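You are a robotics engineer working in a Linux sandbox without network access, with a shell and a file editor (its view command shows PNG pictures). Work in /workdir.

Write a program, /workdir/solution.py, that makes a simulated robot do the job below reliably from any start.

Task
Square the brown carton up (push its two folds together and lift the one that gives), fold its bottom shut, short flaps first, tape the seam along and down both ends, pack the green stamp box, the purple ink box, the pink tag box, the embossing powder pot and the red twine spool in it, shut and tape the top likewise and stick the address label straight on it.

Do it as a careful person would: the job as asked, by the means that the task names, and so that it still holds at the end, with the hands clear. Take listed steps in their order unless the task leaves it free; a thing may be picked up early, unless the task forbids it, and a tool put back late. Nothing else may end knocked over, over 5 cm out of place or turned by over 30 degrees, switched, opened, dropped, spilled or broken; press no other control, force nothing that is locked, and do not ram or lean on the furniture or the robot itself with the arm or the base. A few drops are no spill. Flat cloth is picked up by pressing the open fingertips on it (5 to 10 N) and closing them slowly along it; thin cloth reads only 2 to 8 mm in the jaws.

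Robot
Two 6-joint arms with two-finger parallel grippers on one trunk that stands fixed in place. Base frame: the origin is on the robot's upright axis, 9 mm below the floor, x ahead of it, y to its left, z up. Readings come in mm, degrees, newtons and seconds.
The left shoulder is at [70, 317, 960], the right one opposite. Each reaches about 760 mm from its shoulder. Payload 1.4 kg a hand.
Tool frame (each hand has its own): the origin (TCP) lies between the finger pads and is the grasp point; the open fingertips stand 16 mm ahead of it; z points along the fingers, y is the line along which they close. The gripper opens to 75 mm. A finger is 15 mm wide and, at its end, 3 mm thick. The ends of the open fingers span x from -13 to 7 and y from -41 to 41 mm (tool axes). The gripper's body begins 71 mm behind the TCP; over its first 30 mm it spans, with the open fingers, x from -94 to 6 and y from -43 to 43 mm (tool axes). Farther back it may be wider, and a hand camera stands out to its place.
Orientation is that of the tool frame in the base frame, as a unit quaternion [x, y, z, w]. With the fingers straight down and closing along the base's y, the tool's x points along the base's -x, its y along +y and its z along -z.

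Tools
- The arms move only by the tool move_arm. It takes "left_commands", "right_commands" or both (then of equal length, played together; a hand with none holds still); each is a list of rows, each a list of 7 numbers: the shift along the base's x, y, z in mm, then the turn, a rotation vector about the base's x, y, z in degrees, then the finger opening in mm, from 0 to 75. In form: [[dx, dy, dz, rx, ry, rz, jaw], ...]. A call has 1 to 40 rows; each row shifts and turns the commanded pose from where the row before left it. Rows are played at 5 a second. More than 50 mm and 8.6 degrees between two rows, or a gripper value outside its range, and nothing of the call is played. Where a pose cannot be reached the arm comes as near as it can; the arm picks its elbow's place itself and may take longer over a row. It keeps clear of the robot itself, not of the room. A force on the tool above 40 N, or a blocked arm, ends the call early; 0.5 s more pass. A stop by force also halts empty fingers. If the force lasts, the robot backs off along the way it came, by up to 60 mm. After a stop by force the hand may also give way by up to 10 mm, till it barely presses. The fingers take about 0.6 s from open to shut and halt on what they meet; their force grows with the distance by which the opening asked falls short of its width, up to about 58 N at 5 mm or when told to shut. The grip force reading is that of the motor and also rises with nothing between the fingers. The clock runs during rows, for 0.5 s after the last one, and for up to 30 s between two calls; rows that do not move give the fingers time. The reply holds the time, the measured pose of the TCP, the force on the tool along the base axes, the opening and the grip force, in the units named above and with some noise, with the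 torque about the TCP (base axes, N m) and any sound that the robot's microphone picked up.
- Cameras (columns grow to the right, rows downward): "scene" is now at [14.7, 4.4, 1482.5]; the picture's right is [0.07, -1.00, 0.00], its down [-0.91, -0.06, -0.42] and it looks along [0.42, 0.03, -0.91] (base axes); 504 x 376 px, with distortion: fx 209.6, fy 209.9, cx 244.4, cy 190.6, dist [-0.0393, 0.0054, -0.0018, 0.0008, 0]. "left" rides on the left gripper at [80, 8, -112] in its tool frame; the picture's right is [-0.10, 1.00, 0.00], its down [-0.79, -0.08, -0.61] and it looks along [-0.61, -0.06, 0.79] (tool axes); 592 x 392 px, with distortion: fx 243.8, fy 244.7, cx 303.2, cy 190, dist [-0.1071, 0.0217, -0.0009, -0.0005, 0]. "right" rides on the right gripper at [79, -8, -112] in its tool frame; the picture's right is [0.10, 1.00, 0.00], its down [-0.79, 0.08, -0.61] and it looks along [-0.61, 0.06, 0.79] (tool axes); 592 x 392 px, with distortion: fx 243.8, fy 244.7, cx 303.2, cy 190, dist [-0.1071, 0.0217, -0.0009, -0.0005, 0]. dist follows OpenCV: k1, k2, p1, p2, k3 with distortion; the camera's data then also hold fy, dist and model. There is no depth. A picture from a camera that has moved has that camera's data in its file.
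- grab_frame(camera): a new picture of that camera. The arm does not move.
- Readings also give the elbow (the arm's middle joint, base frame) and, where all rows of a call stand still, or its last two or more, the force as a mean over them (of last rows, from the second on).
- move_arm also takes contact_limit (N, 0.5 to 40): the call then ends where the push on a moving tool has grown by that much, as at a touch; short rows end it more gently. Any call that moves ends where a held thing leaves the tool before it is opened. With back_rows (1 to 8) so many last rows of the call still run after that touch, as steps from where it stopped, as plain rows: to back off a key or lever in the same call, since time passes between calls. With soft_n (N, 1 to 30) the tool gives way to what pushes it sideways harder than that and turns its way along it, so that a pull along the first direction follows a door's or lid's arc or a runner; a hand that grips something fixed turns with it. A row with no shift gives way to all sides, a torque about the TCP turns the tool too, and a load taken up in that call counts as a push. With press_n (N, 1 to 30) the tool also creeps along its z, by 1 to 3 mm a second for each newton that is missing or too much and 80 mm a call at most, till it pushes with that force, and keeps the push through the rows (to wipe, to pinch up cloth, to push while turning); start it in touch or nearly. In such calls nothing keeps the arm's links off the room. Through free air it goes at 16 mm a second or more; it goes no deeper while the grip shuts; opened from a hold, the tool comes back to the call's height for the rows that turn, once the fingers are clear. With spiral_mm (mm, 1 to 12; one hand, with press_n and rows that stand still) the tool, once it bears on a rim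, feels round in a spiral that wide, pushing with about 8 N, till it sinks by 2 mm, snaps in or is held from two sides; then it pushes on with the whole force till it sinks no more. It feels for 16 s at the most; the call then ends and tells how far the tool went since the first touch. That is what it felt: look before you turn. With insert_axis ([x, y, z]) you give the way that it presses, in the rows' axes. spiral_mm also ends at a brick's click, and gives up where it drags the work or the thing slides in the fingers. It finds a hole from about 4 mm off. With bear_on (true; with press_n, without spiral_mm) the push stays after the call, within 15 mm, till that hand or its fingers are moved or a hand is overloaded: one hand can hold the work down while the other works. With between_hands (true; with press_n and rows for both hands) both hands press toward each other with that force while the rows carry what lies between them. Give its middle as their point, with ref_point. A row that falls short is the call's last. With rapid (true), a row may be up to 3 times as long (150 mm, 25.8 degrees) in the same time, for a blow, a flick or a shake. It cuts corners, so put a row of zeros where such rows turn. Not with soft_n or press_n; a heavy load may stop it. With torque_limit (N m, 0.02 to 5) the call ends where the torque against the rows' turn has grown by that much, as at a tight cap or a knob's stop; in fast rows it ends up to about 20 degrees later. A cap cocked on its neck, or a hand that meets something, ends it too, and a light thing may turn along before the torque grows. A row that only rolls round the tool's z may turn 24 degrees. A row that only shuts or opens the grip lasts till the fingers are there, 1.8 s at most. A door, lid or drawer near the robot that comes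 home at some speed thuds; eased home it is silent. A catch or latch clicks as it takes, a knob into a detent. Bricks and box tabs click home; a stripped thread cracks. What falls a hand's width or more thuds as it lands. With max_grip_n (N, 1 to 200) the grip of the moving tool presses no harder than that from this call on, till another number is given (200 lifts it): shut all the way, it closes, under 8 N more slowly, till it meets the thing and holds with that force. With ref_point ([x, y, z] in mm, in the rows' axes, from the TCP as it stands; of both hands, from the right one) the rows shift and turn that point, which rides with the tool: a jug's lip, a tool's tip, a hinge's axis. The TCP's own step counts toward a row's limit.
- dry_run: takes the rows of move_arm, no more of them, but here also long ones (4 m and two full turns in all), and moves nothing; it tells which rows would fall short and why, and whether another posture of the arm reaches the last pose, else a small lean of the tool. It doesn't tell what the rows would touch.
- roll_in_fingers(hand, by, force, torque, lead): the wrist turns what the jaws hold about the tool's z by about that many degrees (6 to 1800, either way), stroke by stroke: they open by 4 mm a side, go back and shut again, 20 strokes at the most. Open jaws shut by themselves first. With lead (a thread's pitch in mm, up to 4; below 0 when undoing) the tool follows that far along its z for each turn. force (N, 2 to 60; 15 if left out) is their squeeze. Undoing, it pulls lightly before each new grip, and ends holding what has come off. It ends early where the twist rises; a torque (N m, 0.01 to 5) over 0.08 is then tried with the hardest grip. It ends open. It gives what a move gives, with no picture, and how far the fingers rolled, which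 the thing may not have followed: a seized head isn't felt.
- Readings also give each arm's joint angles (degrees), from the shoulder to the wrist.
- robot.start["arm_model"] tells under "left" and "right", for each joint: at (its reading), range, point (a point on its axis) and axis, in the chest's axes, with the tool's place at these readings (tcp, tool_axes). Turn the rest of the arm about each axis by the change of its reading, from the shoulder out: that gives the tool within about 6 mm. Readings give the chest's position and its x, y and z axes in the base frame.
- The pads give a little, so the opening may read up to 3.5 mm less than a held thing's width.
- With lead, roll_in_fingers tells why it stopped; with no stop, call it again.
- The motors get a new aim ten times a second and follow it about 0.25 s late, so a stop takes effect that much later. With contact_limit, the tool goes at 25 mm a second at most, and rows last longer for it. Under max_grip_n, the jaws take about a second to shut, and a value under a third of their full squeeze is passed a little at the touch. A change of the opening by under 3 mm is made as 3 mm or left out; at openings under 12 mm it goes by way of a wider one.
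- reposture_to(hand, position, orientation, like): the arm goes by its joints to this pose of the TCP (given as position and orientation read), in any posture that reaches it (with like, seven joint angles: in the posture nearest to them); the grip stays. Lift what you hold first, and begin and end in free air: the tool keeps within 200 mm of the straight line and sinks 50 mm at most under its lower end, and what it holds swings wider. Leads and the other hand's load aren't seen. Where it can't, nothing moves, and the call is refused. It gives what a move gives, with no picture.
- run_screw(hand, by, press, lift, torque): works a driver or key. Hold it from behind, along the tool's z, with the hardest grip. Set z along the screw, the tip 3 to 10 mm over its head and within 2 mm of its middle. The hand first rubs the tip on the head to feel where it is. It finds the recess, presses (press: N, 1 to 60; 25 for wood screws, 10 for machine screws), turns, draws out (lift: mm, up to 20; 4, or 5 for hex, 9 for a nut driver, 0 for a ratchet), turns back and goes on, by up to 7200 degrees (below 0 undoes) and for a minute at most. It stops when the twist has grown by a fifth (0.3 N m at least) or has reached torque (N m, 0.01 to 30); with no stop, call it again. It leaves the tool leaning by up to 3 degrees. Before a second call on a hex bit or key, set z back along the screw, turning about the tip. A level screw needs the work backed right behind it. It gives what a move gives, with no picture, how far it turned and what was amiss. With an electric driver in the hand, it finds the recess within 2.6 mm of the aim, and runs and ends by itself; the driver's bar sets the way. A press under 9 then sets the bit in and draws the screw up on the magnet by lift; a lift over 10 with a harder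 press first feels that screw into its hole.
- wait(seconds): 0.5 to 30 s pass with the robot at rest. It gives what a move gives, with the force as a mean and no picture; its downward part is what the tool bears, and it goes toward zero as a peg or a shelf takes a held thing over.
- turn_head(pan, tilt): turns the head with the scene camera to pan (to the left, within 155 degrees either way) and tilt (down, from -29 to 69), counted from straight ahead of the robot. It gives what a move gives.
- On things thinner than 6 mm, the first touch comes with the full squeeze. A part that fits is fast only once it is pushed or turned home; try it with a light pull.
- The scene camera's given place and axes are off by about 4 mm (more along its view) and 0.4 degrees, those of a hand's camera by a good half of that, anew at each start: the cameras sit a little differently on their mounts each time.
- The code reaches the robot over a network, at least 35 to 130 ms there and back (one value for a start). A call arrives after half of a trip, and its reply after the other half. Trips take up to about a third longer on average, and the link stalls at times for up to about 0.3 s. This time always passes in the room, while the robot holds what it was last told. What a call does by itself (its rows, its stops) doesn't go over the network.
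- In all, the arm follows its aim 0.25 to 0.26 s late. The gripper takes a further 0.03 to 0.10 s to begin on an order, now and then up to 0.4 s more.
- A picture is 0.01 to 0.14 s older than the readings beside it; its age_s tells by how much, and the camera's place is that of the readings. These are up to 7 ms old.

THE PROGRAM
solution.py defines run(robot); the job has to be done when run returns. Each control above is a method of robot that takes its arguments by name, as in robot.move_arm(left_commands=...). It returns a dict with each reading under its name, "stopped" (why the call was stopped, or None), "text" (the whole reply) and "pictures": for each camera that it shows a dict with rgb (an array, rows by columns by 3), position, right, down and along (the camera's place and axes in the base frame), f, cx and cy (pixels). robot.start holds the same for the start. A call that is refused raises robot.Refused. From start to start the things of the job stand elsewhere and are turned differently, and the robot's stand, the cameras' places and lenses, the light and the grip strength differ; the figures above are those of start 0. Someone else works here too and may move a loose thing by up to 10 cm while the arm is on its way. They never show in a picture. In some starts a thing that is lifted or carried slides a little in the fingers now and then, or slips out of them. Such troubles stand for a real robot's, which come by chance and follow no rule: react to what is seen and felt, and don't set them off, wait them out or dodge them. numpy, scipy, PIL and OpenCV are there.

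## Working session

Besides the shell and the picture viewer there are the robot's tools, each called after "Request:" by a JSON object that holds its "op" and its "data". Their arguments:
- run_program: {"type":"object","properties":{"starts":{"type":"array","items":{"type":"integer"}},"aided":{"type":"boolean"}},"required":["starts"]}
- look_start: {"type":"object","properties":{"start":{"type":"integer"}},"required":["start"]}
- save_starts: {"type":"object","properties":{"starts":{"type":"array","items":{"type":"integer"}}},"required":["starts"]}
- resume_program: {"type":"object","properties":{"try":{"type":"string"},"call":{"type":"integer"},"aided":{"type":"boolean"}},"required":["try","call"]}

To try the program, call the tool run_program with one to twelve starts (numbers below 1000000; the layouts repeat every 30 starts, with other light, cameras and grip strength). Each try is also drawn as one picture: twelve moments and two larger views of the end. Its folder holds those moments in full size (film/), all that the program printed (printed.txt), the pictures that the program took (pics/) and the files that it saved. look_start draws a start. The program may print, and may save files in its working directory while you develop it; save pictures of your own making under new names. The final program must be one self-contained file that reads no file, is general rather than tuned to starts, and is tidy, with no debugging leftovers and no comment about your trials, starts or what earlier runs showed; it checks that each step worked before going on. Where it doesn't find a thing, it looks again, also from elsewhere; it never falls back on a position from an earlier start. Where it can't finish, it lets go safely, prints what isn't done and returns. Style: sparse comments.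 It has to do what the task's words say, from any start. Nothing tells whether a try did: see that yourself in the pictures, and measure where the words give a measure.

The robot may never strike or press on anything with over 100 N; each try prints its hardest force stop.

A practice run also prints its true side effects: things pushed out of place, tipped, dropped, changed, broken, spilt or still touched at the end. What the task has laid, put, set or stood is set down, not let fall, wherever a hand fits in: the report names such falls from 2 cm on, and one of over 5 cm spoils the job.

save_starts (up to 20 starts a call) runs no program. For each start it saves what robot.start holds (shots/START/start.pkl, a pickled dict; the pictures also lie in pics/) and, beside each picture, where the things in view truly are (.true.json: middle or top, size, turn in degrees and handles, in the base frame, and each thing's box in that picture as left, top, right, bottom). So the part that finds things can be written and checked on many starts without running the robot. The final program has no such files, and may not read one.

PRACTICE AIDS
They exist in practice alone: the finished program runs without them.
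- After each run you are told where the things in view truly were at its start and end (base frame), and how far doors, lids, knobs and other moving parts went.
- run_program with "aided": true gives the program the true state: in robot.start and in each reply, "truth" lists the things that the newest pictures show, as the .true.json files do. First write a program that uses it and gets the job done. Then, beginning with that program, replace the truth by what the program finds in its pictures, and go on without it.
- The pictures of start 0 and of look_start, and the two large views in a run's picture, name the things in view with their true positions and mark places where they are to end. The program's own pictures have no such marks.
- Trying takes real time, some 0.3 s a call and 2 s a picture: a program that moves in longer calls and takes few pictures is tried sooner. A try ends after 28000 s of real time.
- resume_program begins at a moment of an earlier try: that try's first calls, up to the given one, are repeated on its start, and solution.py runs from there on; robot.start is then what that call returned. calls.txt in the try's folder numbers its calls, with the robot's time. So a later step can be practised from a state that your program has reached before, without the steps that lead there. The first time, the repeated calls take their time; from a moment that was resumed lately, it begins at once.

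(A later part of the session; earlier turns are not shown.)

```bash
cd /workdir && cat src/g_bench.py src/z_job.py dev.sh build.py dev/hooks.py
```

```text
# ---------------------------------------------------------------- the bench

PARKED = 0, -12, 85, 78, 45, -90
SURVEY = [(0, -5, 130, 45, 55, -70), (0, 35, 80, 70, 50, -100), (20, -10, 135, -5, 15, -95), (20, 0, 80, 60, 20, -90),
          (15, 35, 45, 70, -20, -65), (40, 0, 110, 35, -45, -100), (20, 35, 95, 15, -30, -95), (45, 15, 140, -25, -50, -55),
          (20, 10, 95, 50, 0, 0), (0, -20, 115, 65, 0, 0), (0, 25, 50, 80, 40, 20), (35, 10, 60, 75, -10, 40),
          (25, 45, 60, 65, -25, 65), (30, -5, 140, -5, -15, 90), (15, 35, 100, -10, 25, 55), (5, 5, 145, -30, 40, 80),
          (10, 30, 80, 25, 50, 100), (5, -10, 120, 35, 55, 90)]
ROBOT_BODY = [Solid(np.eye(4), (0, 0, 800), (304, 820, 150)), Solid(np.eye(4), (-20, 0, 1200), (130, 130, 800))]
BOXES = {"green": ("green stamp box", (66, 46, 30)), "purple": ("purple ink box", (70, 38, 26)),
         "pink": ("pink tag box", (62, 42, 22))}
FREE_DEPTH = 435


def table_edge(views, z):
    """A frame on the table's front edge, with x pointing into the table."""
    lines = grid(np.arange(170, 440, 4), np.arange(-25, 25.1, 0.5))
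    s, c = sincos(lines[:, 1:])
    along, score = np.arange(-280, 420, 20), 0
    for view in views:
        def plain(depth):
            points = np.stack([lines[:, :1] + depth * c - along * s, depth * s + along * c, 0 * along * c + z], -1)
            return lookup(image, view.project(points))

        colours = view.colours
        image = np.float32(np.where(view.clear, colours.light - colours.strength, np.nan))
        inside = plain(5)
        score += np.nan_to_num(np.clip(inside - plain(-5) - abs(inside - plain(16)), 0, 0.25)).mean(1)
    x, yaw = lines[score.argmax()]
    return frame(x, 0, z, yaw)


class Bench(Bot):
    """The robot with what it knows of the table and the things on it."""

    def __init__(self, robot):
        super().__init__(robot)
        self.things, self.fixed = [], ROBOT_BODY + [Solid(np.eye(4), (700, 0, 720), (1000, 2000, 200))]

    def look(self, *cameras):
        names = [getattr(camera, "name", camera) for camera in cameras or ("scene", *self.arms)]
        return [View(self, name, self.call("grab_frame", camera=name)["pictures"][name]) for name in names]

    def obstacles(self, *ignored):
        return self.fixed + [solid for thing in self.things if thing not in ignored for solid in thing.bulk]

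    def reach(self, goals, jaw=None):
        if not self.travel(goals, self.obstacles(), jaw) and not self.travel(goals, self.obstacles(), jaw):
            raise Failed("the arm was stopped on its way")

    def reach_both(self, goal_of, jaw=0):
        self.reach({arm: goal_of(arm) for arm in self.arms}, jaw)

    def park(self, *arms):
        self.reach({arm: arm.kin.fk(arm.mirrored(PARKED)) for arm in arms or self.arms})

    def survey(self):
        self.call("turn_head", pan=0, tilt=55)
        views = []
        for posture in SURVEY:
            self.reach_both(lambda arm: arm.kin.fk(arm.mirrored(posture)))
            views += self.look(*self.arms)
        self.park()
        views += self.look()
        calibrate(self, views)
        for arm in self.arms:
            arm.goal = arm.pose
            arm.track = arm.kin.solve(arm.goal)[0]
        self.take_stock(views)

    def take_stock(self, views):
        def discover(thing, reach):
            middle = thing.values[None, :3]
            if not thing.fit(views[-3:], reach, 180, 0.4) and not thing.fit([v for v in views if v.sees(middle)[0]][::3], reach, 180, 0.35):
                raise Failed(f"the {thing.name} is not to be seen")
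            self.things.append(thing)
            return thing

        def measure(thing):
            showing = [view for view in views if view.sees(thing.values[None, :3])[0]]
            thing.values = refine(showing, thing.shape, thing.values, thing.spread + (0, 0, 8, 0), 5)

        self.carton = flat = discover(Thing("carton", flat_shape, (460, 80, 740, -90), 14, 180), 300)
        measure(flat)
        if slit_darkness(views[-3:], flat.frame, 30) > slit_darkness(views[-3:], flat.frame, -30):
            flat.values[3] += 180
            measure(flat)
        x, y, self.table = flat.values[:3]
        self.gun = discover(Thing("tape gun", gun_shape, (x - 80, y - 300, self.table + 29, 0), 10), 220)
        self.label = discover(Thing("address label", label_shape, (x + 40, y - 460, self.table + 76, 0), 10, 180), 220)
        self.tray = discover(Thing("tray", tray_shape, (x, y + 350, self.table, 0), 12, 180), 240)
        on_tray = self.tray.values + (0, 0, 6, 0)
        self.boxes = [discover(Thing(name, partial(box_shape, size, colour), on_tray, 6, 180), 190) for colour, (name, size) in BOXES.items()]
        self.drums = [discover(Thing(name, shape, on_tray, 5, 0), 170)
                      for name, shape in (("embossing powder pot", pot_shape), ("red twine spool", spool_shape))]
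        for thing in self.gun, self.label:
            measure(thing)
        self.fence(table_edge(views[-3:], self.table))

    def fence(self, edge):
        """Keeps the arms off the table, its far part and whatever lies beyond the label feeder."""
        self.edge, side = edge, apply(inv(edge), self.label.values[:3])[1] - 160
        self.fixed = ROBOT_BODY + [Solid(edge, (500, 0, -100), (1000, 3000, 200)),
                                   Solid(edge @ pose(FREE_DEPTH * X, rot(Y, 12)), (100, 0, 150), (200, 3000, 400)),
                                   Solid(edge, (0, side - 100, 0), (3000, 200, 3000))]


class Job(Bench):
    def steps(self):
        return [("look at the bench", self.survey)]
#!/bin/bash
# dev.sh UNTIL [run step] : builds a development solution.py; with run+step it embeds that state and prints the call to resume from
cd /workdir; R='""'
if [ -n "$2" ]; then R=$(python3 -c "
import base64,zlib;print(repr(base64.b64encode(zlib.compress(open('runs/$2/state$3.pkl','rb').read())).decode()))")
OMP_NUM_THREADS=1 python3 -c "
exec(open('dev/lib.py').read()); print('resume at call',load('runs/$2/state$3.pkl')[1])"; fi
echo "RESUME=$R" > /tmp/res.py; ./build.py /tmp/res.py "UNTIL=$1" dev/hooks.py $EXTRA
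#!/usr/bin/env python3
"""build.py [dev files...] : concatenates src/*.py (+ dev files) into solution.py"""
import sys,glob
src=''.join(open(f).read() for f in sorted(glob.glob('/workdir/src/*.py')))
for f in sys.argv[1:]: src+='\n'+(f+'\n' if '=' in f else open(f).read())
src=src.rstrip()+'\n'
compile(src,'solution.py','exec'); open('/workdir/solution.py','w').write(src)
# ---- dev hooks (never in the final program)
import pickle, base64, zlib, io, time, traceback
np.set_printoptions(precision=1, suppress=True, linewidth=220)
_D = dict(n=0, t=0, k=0, truth={})
def log(*a):
    s = " ".join(" ".join(str(x).split()) if isinstance(x, np.ndarray) else '%.2f' % x if isinstance(x, float) else str(x) for x in a).replace('[ ', '[').replace('. ', ' ').replace('.]', ']')
    with open("log.txt", "a") as f: f.write('%d t%.0f %s\n' % (_D['n'], _D['t'], s))
class _Spy:
    def __init__(s, r): s.r = r; s.start = r.start; s.Refused = r.Refused
    def __getattr__(s, name):
        def f(**kw):
            r = getattr(s.r, name)(**kw); _D['n'] += 1; _D['t'] = r.get('time_s', _D['t'])
            for t in r.get('truth') or []: _D['truth'][t['name']] = dict(t, n=_D['n'])
            odd = {k: r[k] for k in r if k not in ('text', 'time_s', 'chest position', 'chest axes', 'head pan, tilt', 'truth', 'pictures', 'taken') and r[k] is not None and not k.endswith(('_position', '_orientation', '_ft_force', '_wrist_torque', '_width', '_grasp_force', '_joint angles', '_elbow', "tool's z of", 'mean force'))}
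            if odd: log('  !!', odd)
            return r
        return f
def _strip(v):
    w = object.__new__(View); w.__dict__ = {k: x for k, x in v.__dict__.items() if k not in ('bot', 'arm', 'colours', 'clear')}; return w
class _P(pickle.Pickler):
    def persistent_id(s, o):
        if isinstance(o, _Spy): return '_robot'
        if (isinstance(o, type) or type(o) is type(log)) and globals().get(o.__name__) is o and o.__module__ == log.__module__: return o.__name__
class _U(pickle.Unpickler):
    def persistent_load(s, name): return globals().get(name)
def dump(o, fn):
    with open(fn, 'wb') as f: _P(f).dump(o)
def _overlay(v, solids, size=400):
    c = np.vstack([s.corners for s in solids]); p = (c.min(0) + c.max(0)) / 2; r = max(norm(c - p).max(), 60)
    u = v.project(p); s = size / 2.2 / (r * v.K[0, 0] / norm(p - v.eye)); M = np.array([[s, 0, size / 2 - s * u[0]], [0, s, size / 2 - s * u[1]]])
    im = cv2.warpAffine(np.ascontiguousarray(v.rgb[..., ::-1]), M, (size, size), flags=cv2.INTER_CUBIC); o = Outline(v, solids, 4)
    for u, i, s in zip(v.project(o.points) @ M[:, :2].T + M[:, 2], o.inner, o.support() if len(o.points) else []):
        cv2.circle(im, tuple((u * 16).astype(int)), 10, (255, 255, 0) if i else (0, 255, 0) if s > .3 else (0, 0, 255), -1, cv2.LINE_AA, 4)
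    return im
def _true(name):
    T = {k: t for k, t in _D['truth'].items() if t['n'] > _D['n'] - 3}
    if name == 'carton':
        t = T.get('brown carton inside')
        return (str(t['top']) + ' %d ' % t['yaw'] if t else '') + ' '.join('%s=%d' % (''.join(w[0] for w in n.split()[2:]).upper()[:2], t['now']) for n, t in sorted(T.items()) if 'now' in t and abs(t['now']) > 1.5 and 'back wall' not in n and 'right wall' not in n)
    return [(t.get('handles', [t['centre']])[0], t['yaw']) for k, t in T.items() if name in k] or ''
def _watch(cls):
    old = cls.fit
    def fit(self, views, *a, **kw):
        before = self.values.copy(); ok = old(self, views, *a, **kw)
        if type(self).fit is fit:
            log('  fit', self.name, 'ok' if ok else 'NO', float(self.score), self.values, 'd', (self.values - before)[:4], _true(self.name))
            fn = 'f%03d_%s' % (_D['n'], self.name.split()[0])
            cv2.imwrite(fn + '.jpg', np.hstack([_overlay(v, self.solids) for v in views[:3]]))
            dump((self, before, [_strip(v) for v in views[:3]], a, kw), fn + '.pkl')
        return ok
    cls.fit = fit
def run(robot):
    for cls in (Thing, Carton): _watch(cls)
    globals()['_robot'] = spy = _Spy(robot)
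    if RESUME:
        job, _D['n'], first = _U(io.BytesIO(zlib.decompress(base64.b64decode(RESUME)))).load()
    else: job, first = Job(spy), 0
    _cal = calibrate
    def cal(bot, views):
        r = _cal(bot, views); dump([_strip(v) for v in views], 'survey.pkl'); log('  cal', bot.left.offset, bot.right.offset); return r
    globals()['calibrate'] = cal
    try:
        for i, (words, step) in enumerate(job.steps()):
            if i < first: continue
            dump((job, _D['n'], i), 'state%d.pkl' % i)
            if i > UNTIL: break
            log('STEP', i, words); step()
        print('reached', i, _D['n'], _D['t'])
    except Exception as e:
        log('FAILED', traceback.format_exc(-3)); print('FAILED', i, _D['n'], repr(e))
```

```bash
cd /workdir && cat dev/lib.py dev/fake.py dev/fake_patch.py
```

```text
import glob,pickle,json,sys,os,time
for _f in sorted(glob.glob('/workdir/src/*.py')): exec(compile(open(_f).read(),_f,'exec'))
np.set_printoptions(precision=1,suppress=True,linewidth=220)
def start_of(n): return pickle.load(open(f'/workdir/shots/{n%30}/start.pkl','rb'))
def truth_of(n): return {t['name']:t for c in ('scene','left','right') for t in json.load(open(f'/workdir/shots/{n%30}/pics/000_{c}.true.json'))['things']}
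class _R: pass
def load047(n,sel=None):
    start,data=pickle.load(open(f'/workdir/runs/047_start{n}/cal.pkl','rb'))
    r=_R(); r.start=dict(start,pictures=start_of(n)['pictures']); bot=Bot(r); views=[]; truth={}
    for i,d in enumerate(data):
        k=(i-3)//2
        for t in d['truth']: truth[t['name']]=t
        if sel is not None and 0<=k<20 and k not in sel: continue
        for a in bot.arms: a.__dict__.update(d['arms'][a.name])
        v=View(bot,d['cam'],d['pic']); v.k=k; v.truth={t['name']:t for t in d['truth']}; views.append(v)
    return bot,views,truth
S047=[1,3,7,8,12,16,22,25]
def cal047(n):
    bot,views,truth=load047(n); fn=f'/workdir/dev/cache/e{n}.pkl'
    if not os.path.exists(fn):
        global sightings
        _s=sightings; sightings=lambda v: pickle.load(open(f'/workdir/dev/cache/s{n}.pkl','rb'))
        pickle.dump(calibrate(bot,views),open(fn,'wb')); sightings=_s
    r=pickle.load(open(fn,'rb')); apply_errors(bot,views,r[0]); bot.marks=r[3]
    return bot,views,truth
def crop(v,p,r,size=300,im=None):
    c=v.project(vec(*p)); h=r*v.K[0,0]/norm(vec(*p)-v.eye)*1.15; s=size/2/h
    M=np.array([[s,0,size/2-s*c[0]],[0,s,size/2-s*c[1]]])
    return cv2.warpAffine(np.ascontiguousarray(v.rgb[...,::-1]) if im is None else im,M,(size,size),flags=cv2.INTER_CUBIC),M
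def mont(ims,cols,fn='/workdir/v/m.png'):
    ims=list(ims)+[0*ims[0]]*(-len(ims)%cols)
    cv2.imwrite(fn,np.vstack([np.hstack(ims[i:i+cols]) for i in range(0,len(ims),cols)]))
def overlay(v,solids,p,r,size=450):
    im,M=crop(v,p,r,size); o=Outline(v,solids,4)
    if len(o.points):
      for u,i,s in zip(v.project(o.points)@M[:,:2].T+M[:,2],o.inner,o.support()):
        cv2.circle(im,tuple((u*16).astype(int)),16,(255,255,0) if i else (0,255,0) if s>.3 else (0,0,255),-1,cv2.LINE_AA,4)
    return im
def oldview(f,bot=[]):
    if not bot: r=_R(); r.start=start_of(9); bot.append(Bot(r))
    b=bot[0]; p=pickle.load(open(f,'rb')); v=View(b,'scene',p); v.pose=p['C']; v.eye=v.pose[:3,3]
    v.balls=np.vstack([a.kin.balls(a.kin.solve(p['hands'][a.name])[0],20) for a in b.arms])
    v.truth={t['name'].replace('brown carton ',''):t for t in p['truth']}
    return v
def layout(n):
    T=truth_of(n)
    if n in S047: T=dict({t['name']:t for d in pickle.load(open(f'/workdir/runs/047_start{n}/cal.pkl','rb'))[1] for t in d['truth']},**T)
    zt=[t['foot_top_z'][0]-6*k.endswith(('box','pot','spool')) for k,t in T.items() if 'foot_top_z' in t and k!='address label'][0]; L={'table':zt}
    P={'':(0,0),' back bottom flap':(150,-88.5),' left bottom flap':(-30,-85),' back wall':(150,0),' left wall':(-30,0),' back top flap':(150,88.5),' left top flap':(-30,85),' front bottom flap':(0,-88.5),' right bottom flap':(180,-85)}
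    a,b=np.array([(complex(*p)-75,complex(*T['brown carton'+k]['centre'][:2])) for k,p in P.items() if 'brown carton'+k in T]).T
    r=((b-b.mean())*(a-a.mean()).conj()).sum(); r/=abs(r); c=b.mean()-r*a.mean(); L['flat']=vec(c.real,c.imag,zt,np.angle(r,deg=True))
    if 'red tape gun' in T: g=T['red tape gun']; L['gun']=vec(*g['handles'][0],g['yaw'])
    if 'order goods board' in T: t=T['order goods board']; L['tray']=vec(*t['centre'][:2],zt,t['yaw'])
    if 'address label' in T: t=T['address label']; L['label']=vec(*t['centre'],t['yaw']+90)
    for k,t in T.items():
        if k.endswith(('box','pot','spool')): L[k]=vec(*t['centre'][:2],t['foot_top_z'][0],t['yaw'])
    return L
class _U(pickle.Unpickler):
    def persistent_load(s, name): return globals().get(name)
def load(fn): return _U(open(fn,'rb')).load()
"""kinematic dry run: fake.py UNTIL [layouts...]"""
exec(open('/workdir/dev/lib.py').read())
import traceback
class Fake:
    class Refused(Exception): pass
    def __init__(s,n):
        s.start=start_of(n); s.t=0; s.calls=0; s.pics=0; s.notes={}
        s.kin={h:Kinematics(s.start,h) for h in ('left','right')}
        s.T={h:pose(s.start[h+'_position'],Rotation.from_quat(s.start[h+'_orientation']).as_matrix()) for h in s.kin}; s.w={h:75 for h in s.kin}
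    def reply(s):
        r=dict(stopped=None,text='',time_s=s.t)
        for h,K in s.kin.items():
            T=s.job.__dict__[h].kin.fk(s.job.__dict__[h].track); q=K.solve(T)[0]*K.signs+(0,0,0,0,90,0)
            r.update({h+'_position':T[:3,3],h+'_orientation':Rotation.from_matrix(T[:3,:3]).as_quat(),h+'_width':s.w[h],h+'_joint angles':np.insert(q,2,0)})
        return r
    def note(s,k,v):
        k=(s.step,k)
        if v<s.notes.get(k,(1e9,))[0]: s.notes[k]=(v,[f.name+str(f.lineno) for f in traceback.extract_stack() if '/src/' in f.filename and 'c_bot' not in f.filename and not f.name.startswith(('reach','<'))][-1])
    def move_arm(s,**kw):
        for h in s.kin:
            for row in kw.get(h+'_commands',[]):
                assert norm(row[:3])<=50 and norm(row[3:6])<=8.6 and 0<=row[6]<=75
                s.w[h]=row[6]; n=len(kw[h+'_commands'])
        s.t+=.2*n+.6; s.calls+=1
        return s.reply()
    def turn_head(s,**kw): return s.reply()
    def wait(s,**kw): return s.reply()
def full_layout(n):
    fs=sorted(f for k in range(n,3000,30) for f in glob.glob(f'/workdir/runs/*_start{k}/state1.pkl'))
    L=layout(n)
    if fs:
        j=load(fs[-1])[0]; L.update({k:getattr(j,k).values for k in ('gun','tray','label')},edge=j.edge,flat=j.carton.values,table=j.table)
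    if 'tray' not in L: v=L['purple ink box']; L['tray']=vec(*apply(frame(*v),(36,0,-6)),v[3])
    if 'gun' not in L:
        d=L['label']-L['flat']; a=azimuth(d)+83; L['gun']=vec(*apply(frame(*L['label'][:3],a),(-100,170,-47)),a)
    if 'edge' not in L:
        a=np.clip(azimuth(L['label']-L['tray'])+87,-16,16); F=frame(0,0,L['table'],a)
        d=min(apply(inv(F),np.vstack([s.corners for s in f(frame(*L[k]))]))[:,0].min() for k,f in (('flat',flat_shape),('gun',gun_shape),('tray',tray_shape)))
        L['edge']=F@pose((d-35,0,0))
    for k,p in (('green stamp box',(-36,88)),('purple ink box',(-36,0)),('pink tag box',(-36,-90)),('embossing powder pot',(45,50)),('red twine spool',(45,-45))):
        L[k]=vec(*apply(frame(*L['tray']),(*p,6)),L['tray'][3])
    return L
def fake_run(n,until,verbose=False):
    r=Fake(n); job=r.job=Job(r); L=full_layout(n); r.step=0
    def stock(views):
        job.table=L['table']; job.carton=Thing('carton',flat_shape,L['flat'],14,180); job.gun=Thing('tape gun',gun_shape,L['gun'],10); job.label=Thing('address label',label_shape,L['label'],10); job.tray=Thing('tray',tray_shape,L['tray'],12)
        job.boxes=[Thing(name,partial(box_shape,size,c),L[name],6,180) for c,(name,size) in BOXES.items()]
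        job.drums=[Thing(name,sh,L[name],5,0) for name,sh in (("embossing powder pot", pot_shape), ("red twine spool", spool_shape))]
        job.things=[job.carton,job.gun,job.label,job.tray]+job.boxes+job.drums; job.fence(L['edge'])
    job.take_stock=stock
    def look(*c): r.pics+=len(c) or 3; return []
    job.look=look
    def command(arm,T,force):
        out=_command(arm,T,force); A=arm.kin.fk(arm.track); other=job.arms[arm.side>0]; B=arm.kin.balls(arm.track,arm.jaw,arm.held); h=arm.name[0]
        r.note(h+' miss',-norm(apply(A,arm.point)-apply(T,arm.point))+2); r.note(h+' turn',-norm(turn_between(A,T))+8)
        r.note('arms',apart(B,other.kin.balls(other.track,other.jaw,other.held))-5)
        for nm,so in list(zip(('platform','pillar','table','back','wall'),[[x] for x in job.fixed]))+[(t.name.split()[-1],t.bulk) for t in job.things if t is not job.carton]:
            if nm!='table': r.note(h+' '+nm,min(x.gap(B[6:]).min() for x in so)-3)
        return out
    Arm.command=command
    patch(job,r)
    try:
        for r.step,(w,step) in enumerate(job.steps()[:until+1]): step()
    except Failed as e: print('  FAILED',e,[f.name+str(f.lineno) for f in traceback.extract_tb(e.__traceback__)][1:-1])
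    print(n,'t%d c%d p%d'%(r.t,r.calls,r.pics),getattr(job,'station',''),*['| %d %s %d %s'%(*k,*v) for k,v in r.notes.items() if v[0]<0 and k[0]>=int(os.environ.get('FROM',0)) and not any(a in k[1] and v[1].startswith(b) for a,b in EXPECTED)])
    return job
_command=Arm.command
calibrate=lambda *a: None
Thing.fit=Carton.fit=lambda *a,**k: True
exec(open('/workdir/dev/fake_patch.py').read())
if __name__=='__main__':
    for n in list(map(int,sys.argv[2:])) or range(30): fake_run(n,int(sys.argv[1]))
EXPECTED=[]
def patch(job,r): pass
```

```bash
cd /workdir && ./dev.sh 0 && wc solution.py && cat exp/steps.py exp/gun.py exp/tape2.py
```

```text
 1116  6826 53328 solution.py
def which(robot):
    p = robot.start['pictures']['scene']
    k = '%.1f_%.1f' % (p['f'], p['cx'])
    return next(int(n) for n in ('0', '9', '11') if CALS[n] == CALS[k])
def tipof(b, h): return apply(b.at(h), TIP)
def upright(b, h, p, lean=0):
    d = unit((np.array(p) - b.kin[h].base) * (1, 1, 0))
    return soft(b, h, tip_at(p, rot(X, -SIDE[h] * lean) @ DOWN))
def drag(b, goal, zt):
    C = carton(b) @ pose((75, 0, 0)); C[2, 3] = zt; goal = goal.copy(); goal[2, 3] = zt
    pts = {'left': vec(-100, 0, 10), 'right': vec(100, 0, 11)}
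    def at(F, up=0): return [upright(b, h, apply(F, pts[h]) + up * Z, 15) for h in HANDS]
    b.both(*at(C, 70), jaws={'left': 0, 'right': 0}, quiet=True); b.both(*at(C), speed=15, quiet=True)
    Fs = [C] * 2 + b.line(C, goal, 8, 3)
    b.play({h: [(at(F)[i], TIP, -6 * Z) for F in Fs] for i, h in enumerate(HANDS)})
    b.both(*at(goal, 70), speed=20, quiet=True); see(b)
def settle(b, goals, pushes={}, n=3):
    for i in range(n):
        for h, T in goals.items():
            if h in pushes: continue
            K = b.kin[h]; e = K.solve(T)[0] - K.solve(b.at(h))[0]
            b.bias[h] = b.bias[h] + e
        b.play({h: [(T,) + pushes[h] if h in pushes else T] for h, T in goals.items()}, quiet=True)
def level(h, az=66, dip=12, roll=0):
    s = SIDE[h]
    return rot(Z, -s * az) @ axes(rot(Y, dip) @ X, -s * Y) @ rot(Z, -s * roll)
def roll_over(b, A, grip, edge, back, force=5, jaw=0, rolls=(0, 0), down=0, stops=(20, 50, 70, 90)):
    """A: frame on the table under the middle, x ahead. grip (x, z); edge x of the far edge."""
    def at(p, out, roll): return [soft(b, h, A @ tip_at(vec(p[0], SIDE[h] * (110 + out), p[2]), level(h, roll=roll))) for h in HANDS]
    def P(a): return vec(edge - back * min(1, a / 50), 0, 0) + rot(Y, a) @ vec(grip[0] - edge, 0, grip[1])
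    def R(a): return np.interp(a, (0, 90), rolls)
    def sq(af, dn=0): b.play({h: [(at(P(a), 0, R(a))[i], TIP, -SIDE[h] * f * A[:3, 1] - dn * Z * f / force) for a, f in af] for i, h in enumerate(HANDS)})
    b.both(*at(P(0) + 30 * Z, 40, R(0)), jaws={'left': jaw, 'right': jaw}, quiet=True); b.both(*at(P(0), 15, R(0)), speed=20, quiet=True)
    b.both(*at(P(0), 0, R(0)), speed=5, quiet=True)
    sq([(0, f) for f in np.linspace(0, force, 4)]); see(b); a0 = 0
    for a in stops:
        sq([(x, force) for x in np.linspace(a0, a, 2 + (a - a0) // 4)], down); see(b); a0 = a
    sq([(90, f) for f in np.linspace(force, 0, 4)], down)
    b.both(*at(P(90), 40, R(90)), speed=10, quiet=True); see(b)
def slide(b, A, B, z, force=5):
    def at(F, out, up=0):
        yaw = math.degrees(math.atan2(F[1, 0], F[0, 0]))
        return [soft(b, h, tip_at(apply(F, (0, SIDE[h] * (110 + out), z + up)), level(h, np.clip(66 - SIDE[h] * yaw, 55, 78)))) for h in HANDS]
    def sq(Ff): b.play({h: [(at(F, 0)[i], TIP, -SIDE[h] * f * F[:3, 1]) for F, f in Ff] for i, h in enumerate(HANDS)})
    b.both(*at(A, 50, 100), jaws={'left': 0, 'right': 0}, quiet=True); b.both(*at(A, 15), speed=20, quiet=True); b.both(*at(A, 0), speed=5, quiet=True)
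    sq([(A, f) for f in np.linspace(0, force, 4)] + [(F, force) for F in b.line(shifted(A, 3 * Z), shifted(B, 3 * Z), 10, 3)] + [(B, f) for f in np.linspace(force, 0, 4)])
    b.both(*at(B, 40), speed=10, quiet=True); b.both(*at(B, 60, 130), quiet=True); see(b)
ROLLER = vec(234.5, -32.5, 0)
def gun_at(p, az, phi):
    R = rot(Z, az) @ rot(Y, phi) @ rot(X, 90)
    return pose(np.array(p) - R @ ROLLER, R)
TIP = vec(0, 0, 16)
DOWN = axes(-Z, -X)
def tip_at(p, R):
    return pose(np.array(p, float) - R @ TIP, R)
def see(b, cam='scene'):
    b.look(cam); b.angles()
def carton(b):
    t = b.truth['brown carton']
    return pose(t['centre'], rot(Z, t['yaw']))
def soft(b, h, T, point=TIP):
    return b.kin[h].nearest(T, point)
def hold_pose(side, P, out=0, off=(0, 0, 0), beta=35, cam=1):
    """In a frame with x ahead, y along the carton's length to the left."""
    n = -side * Y; m = rot(Y, P) @ X; s, c = math.sin(math.radians(beta)), math.cos(math.radians(beta))
    return tip_at(vec(*off) - n * (112 + out), axes(c * n + s * m, cam * (c * m - s * n)))
SIDE = {'left': 1, 'right': -1}
def carry(b, frames, holds, force):
    force = np.broadcast_to(force, len(frames))
    return b.play({h: [(F @ holds[h], TIP, -SIDE[h] * f * F[:3, 1]) for F, f in zip(frames, force)] for h in HANDS})
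H = pose((30, 0, -4), rot(Y, -35) @ DOWN); tip = apply(inv(H), ROLLER)
def azim(v): return math.degrees(math.atan2(v[1], v[0]))
def boxframe(b, zr, near):
    see(b); t = b.truth['brown carton inside']
    yaw = near + wrap(t['yaw'] - near, 180); log('   box', t['top'], yaw)
    return pose((t['top'][0] - 2, t['top'][1] - 5, zr), rot(Z, yaw))
def pick_gun(b):
    b.swing('right', shifted(b.mem['G0'] @ H, 170 * Z), jaw=70); b.look('right')
    g = b.truth['red tape gun']; G0 = pose(vec(*g['handles'][0]) - (2, 6, 0), rot(Z, g['yaw']))
    b.go('right', G0 @ H, speed=15); b.grip('right', 0)
    b.load['right'] = (apply(inv(H), (105, 10, 0)), 4.0)
    b.go('right', shifted(G0 @ H, 250 * Z + 50 * X), speed=20)
def put_gun(b):
    G0 = b.mem['G0']
    b.swing('right', shifted(G0 @ H, 250 * Z + 50 * X)); b.go('right', shifted(G0 @ H, 20 * Z), speed=25); b.go('right', G0 @ H, speed=5)
    b.load['right'] = None; b.go('right', G0 @ H); b.grip('right', 60); b.go('right', shifted(G0 @ H, 200 * Z), speed=25); b.look('scene'); b.tell('gun')
def strip(b, F, u0, hold):
    U = F[:3, 0]; az = azim(U)
    def G(u, z, phi): return gun_at(apply(F, (u, 0, z)), az, phi) @ H
    def held(u, v, z): return soft(b, 'left', tip_at(apply(F, (u, v, z)), level('left', 90 - az, 28)))
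    def brace(out, z=-25, v=0): return soft(b, 'left', tip_at(apply(F, (109 + out, v, z)), level('left', 125 - az, 15)))
    def tell(): log('      roller', apply(inv(F) @ b.at('right'), tip))
    if hold:
        b.go('left', held(-65, -30, 3), push=(TIP, -8 * Z))
    else: b.swing('left', held(0, 170, 80))
    b.go('right', shifted(b.cmd['right'], (1050 - b.cmd['right'][2, 3]) * Z)); b.swing('right', G(u0, 70, 40)); b.go('right', G(u0, 20, 42), speed=15)
    b.go('right', G(u0, 12, 42), speed=4, push=(tip, -7 * Z)); tell()
    if hold: b.go('left', held(-65, -30, 30), held(-65, 150, 40))
    b.go('right', G(-85, 12, 38), speed=8, push=(tip, -7 * Z)); tell()
    b.go('left', brace(40, 30, 120), brace(25)); b.go('left', brace(0), speed=5)
    P = [(u, 12, 38, 0) for u in np.arange(-90, -108, -4)]
    P += [(-108 - 12 * math.sin(a), 12 * math.cos(a), 38 - 5 * a, a) for a in np.radians(np.linspace(0, 90, 7))]
    P += [(-120, z, 30, math.pi / 2) for z in np.linspace(0, -62, 14)]
    def roll(P, f=7): b.play({'right': [(G(u, z, p), tip, f * (math.sin(a) * U - math.cos(a) * Z)) for u, z, p, a in P], 'left': [(brace(0), TIP, -f * math.sin(a) * U) for u, z, p, a in P]}); tell()
    roll(P[:8]); roll(P[8:13]); roll(P[13:])
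    roll([(-120, -62, p, math.pi / 2) for p in np.linspace(30, 56, 9)], 5)
    roll([(-124, -62, 56, math.pi / 2)] * 2, 0)
    b.go('right', G(-145, -55, 50), G(-135, 50, 45), speed=15)
    b.go('left', brace(30), brace(40, 100, 120))
def turn(b, F, by, end):
    s = np.sign(by)
    p, n = (vec(110, 55 * s, -25), -X) if end else (vec(85 * s, -81, -25), Y)
    if (F[:3, :3] @ rot(Z, by / 2) @ p)[1] > 0: F = F @ pose(R=rot(Z, 180))
    def at(a, out, up=0):
        res = []
        for h in HANDS:
            A = F @ pose(R=rot(Z, a + (180 if h == 'left' else 0))); q = apply(A, p - out * n + up * Z)
            rad = azim(q - b.kin[h].base); rel = -SIDE[h] * wrap(azim(A[:3, :3] @ n) - rad + SIDE[h] * 60) + 60
            res.append(soft(b, h, tip_at(q, level(h, -SIDE[h] * rad + np.interp(rel, (-40, 60, 160), (10, 35, 68)), 25))))
        return res
    b.both(*at(0, 40, 90), jaws={'left': 0, 'right': 0}, quiet=True); b.both(*at(0, 22), speed=25, quiet=True); b.both(*at(0, 0), speed=8, quiet=True)
    P = [at(a, 0) for a in np.linspace(0, by, 2 + int(abs(by) / 4))]
    b.play({h: [p[i] for p in P] for i, h in enumerate(HANDS)}); see(b)
    b.both(*at(by, 22), speed=8, quiet=True); b.both(*at(by, 40, 90), speed=25, quiet=True)
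def view(b, h, target, az, el, dist):
    d = rot(Z, az) @ rot(Y, el) @ X
    R = rot(Z, az) @ rot(Y, el - 70) @ DOWN
    return soft(b, h, pose(target - dist * d - R @ vec(80, 8, -112), R), vec(80, 8, -112))
def true_gun(b):
    g = b.truth['red tape gun']; h = vec(*g['handles'][0]); c = vec(*g['centre'])
    G = b.at('right') @ inv(H)
    def res(p):
        T = pose(p[:3], from_rotvec(p[3:]) @ G[:3, :3])
        return np.r_[p[:3] - h, apply(T, (93.3, 17.3, 0)) - c, wrap(azim(T[:3, 0]) - g['yaw']), math.degrees(math.acos(T[2, 2])) - g['tilt']]
    p = least_squares(res, np.r_[h, 0, 0, 0]).x
    return pose(p[:3], from_rotvec(p[3:]) @ G[:3, :3])
def true_roller(b):
    b.look('scene'); t = b.truth['brown carton inside']; T = true_gun(b)
    D = inv(b.at('right') @ inv(H)) @ T
    log('      TRUE roller', apply(inv(pose(vec(*t['top']) + 8 * Z, rot(Z, 30 + wrap(t['yaw'] - 30, 180)))) @ T, ROLLER), 'box', t['top'], t['yaw'], 'gun off', D[:3, 3], to_rotvec(D[:3, :3]))
FAKE = False
def slide2(b, A, B, half, z, force=5):
    """A, B: frames whose y axis joins the hands."""
    def at(F, out, up=0):
        res = []
        for h in HANDS:
            q = apply(F, (0, SIDE[h] * (half + 2 + out), z + up)); rad = -SIDE[h] * azim(q - b.kin[h].base)
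            n = 90 - SIDE[h] * azim(F[:3, 0])
            res.append(soft(b, h, tip_at(q, level(h, rad + np.interp(n - rad, (-10, 55, 125), (12, 32, 68)), 14))))
        return res
    def sq(Ff): b.play({h: [(at(F, 0)[i], TIP, -SIDE[h] * f * F[:3, 1]) for F, f in Ff] for i, h in enumerate(HANDS)})
    b.both(*at(A, 50, 80), jaws={'left': 0, 'right': 0}, quiet=True); b.both(*at(A, 20), speed=20, quiet=True); b.both(*at(A, 0), speed=5, quiet=True)
    sq([(A, f) for f in np.linspace(0, force, 4)] + [(F, force) for F in b.line(shifted(A, 3 * Z), shifted(B, 3 * Z), 10, 3.2)] + [(B, f) for f in np.linspace(force, 0, 4)])
    b.both(*at(B, 30), speed=10, quiet=True); b.both(*at(B, 50, 80), quiet=True)
def spin(b, F, by, end, to=(470, 0), z=-30):
    A = F @ pose(R=rot(Z, -90 if end else 0)); A = A if A[0, 0] > 0 else A @ pose(R=rot(Z, 180))
    B = pose((*to, F[2, 3]), rot(Z, by) @ A[:3, :3])
    slide2(b, A, B, 108 if end else 78.5, z)
    G = pose(B[:3, 3], rot(Z, by) @ F[:3, :3])
    return G if b.robot.__class__.__name__ == 'R' else boxframe(b, F[2, 3], azim(G[:3, 0]))
def wall(b, F):
    U = F[:3, 0]; az = azim(U)
    def G(u, z, phi, v=0): return gun_at(apply(F, (u, v, z)), az, phi) @ H
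    def brace(out, z=-25, v=0): return soft(b, 'left', tip_at(apply(F, (109 + out, v, z)), level('left', 125 - az, 15)))
    def roll(P): b.play({'right': [(G(-120, z, p), tip, f * U) for z, p, f in P], 'left': [(brace(0), TIP, -f * U) for z, p, f in P]}, quiet=True); log('   wall', P[-1])
    b.both(brace(4), G(-128, -25, 30), speed=10, quiet=True)
    roll([(-25, 30, f) for f in (0, 0, 2, 4, 7, 7)]); true_roller(b)
    roll([(z, 30, 7) for z in np.linspace(-25, -8, 6)])
    for z0 in (-8, -32, -44, -56): roll([(z, 30, 7) for z in np.arange(z0, min(z0 - 12, -32), -4) - 4])
    true_roller(b)
    roll([(-68, p, 5) for p in np.linspace(30, 56, 9)] + [(-68, 56, 2), (-68, 56, 0)])
    b.go('right', G(-145, -60, 50), G(-135, 50, 45), speed=15, quiet=True)
    b.go('left', brace(30), brace(40, 100, 120), quiet=True)
def top(b, F, u0):
    U = F[:3, 0]; az = azim(U)
    def G(u, z, phi, v=0): return gun_at(apply(F, (u, v, z)), az, phi) @ H
    def brace(out, z=-25, v=0): return soft(b, 'left', tip_at(apply(F, (109 + out, v, z)), level('left', 125 - az, 15)))
    b.swing('left', brace(40, 60, 150)); b.go('left', brace(25), quiet=True)
    b.go('right', shifted(b.cmd['right'], (1050 - b.cmd['right'][2, 3]) * Z), quiet=True); b.swing('right', G(u0, 60, 40)); b.go('right', G(u0, 20, 42), speed=15, quiet=True)
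    b.go('right', G(u0, 12, 42), G(-100, 12, 38), speed=6, push=(tip, -8 * Z), quiet=True); true_roller(b)
    b.go('right', G(-100, 22, 38), G(-135, 15, 35), speed=10, quiet=True)
def roll2(b, A, grip, edge, back, force=5, stops=(35, 60, 90)):
    def at(p, out): return [soft(b, h, A @ tip_at(vec(p[0], SIDE[h] * (110 + out), p[2]), level(h, 66, 14))) for h in HANDS]
    def P(a): return vec(edge - back * min(1, a / 35), 0, 0) + rot(Y, a) @ vec(grip[0] - edge, 0, grip[1])
    def sq(af): b.play({h: [(at(P(a), 0)[i], TIP, -SIDE[h] * f * A[:3, 1]) for a, f in af] for i, h in enumerate(HANDS)})
    b.both(*at(P(0) + 30 * Z, 40), jaws={'left': 0, 'right': 0}, quiet=True); b.both(*at(P(0), 15), speed=20, quiet=True)
    b.both(*at(P(0), 0), speed=5, quiet=True)
    sq([(0, f) for f in np.linspace(0, force, 4)]); a0 = 0
    for a in stops:
        sq([(x, force) for x in np.linspace(a0, a, 2 + (a - a0) // (2 if a <= 35 else 4))]); see(b); a0 = a
    sq([(90, f) for f in np.linspace(force, 0, 4)])
    b.both(*at(P(90), 40), speed=10, quiet=True); see(b)
```

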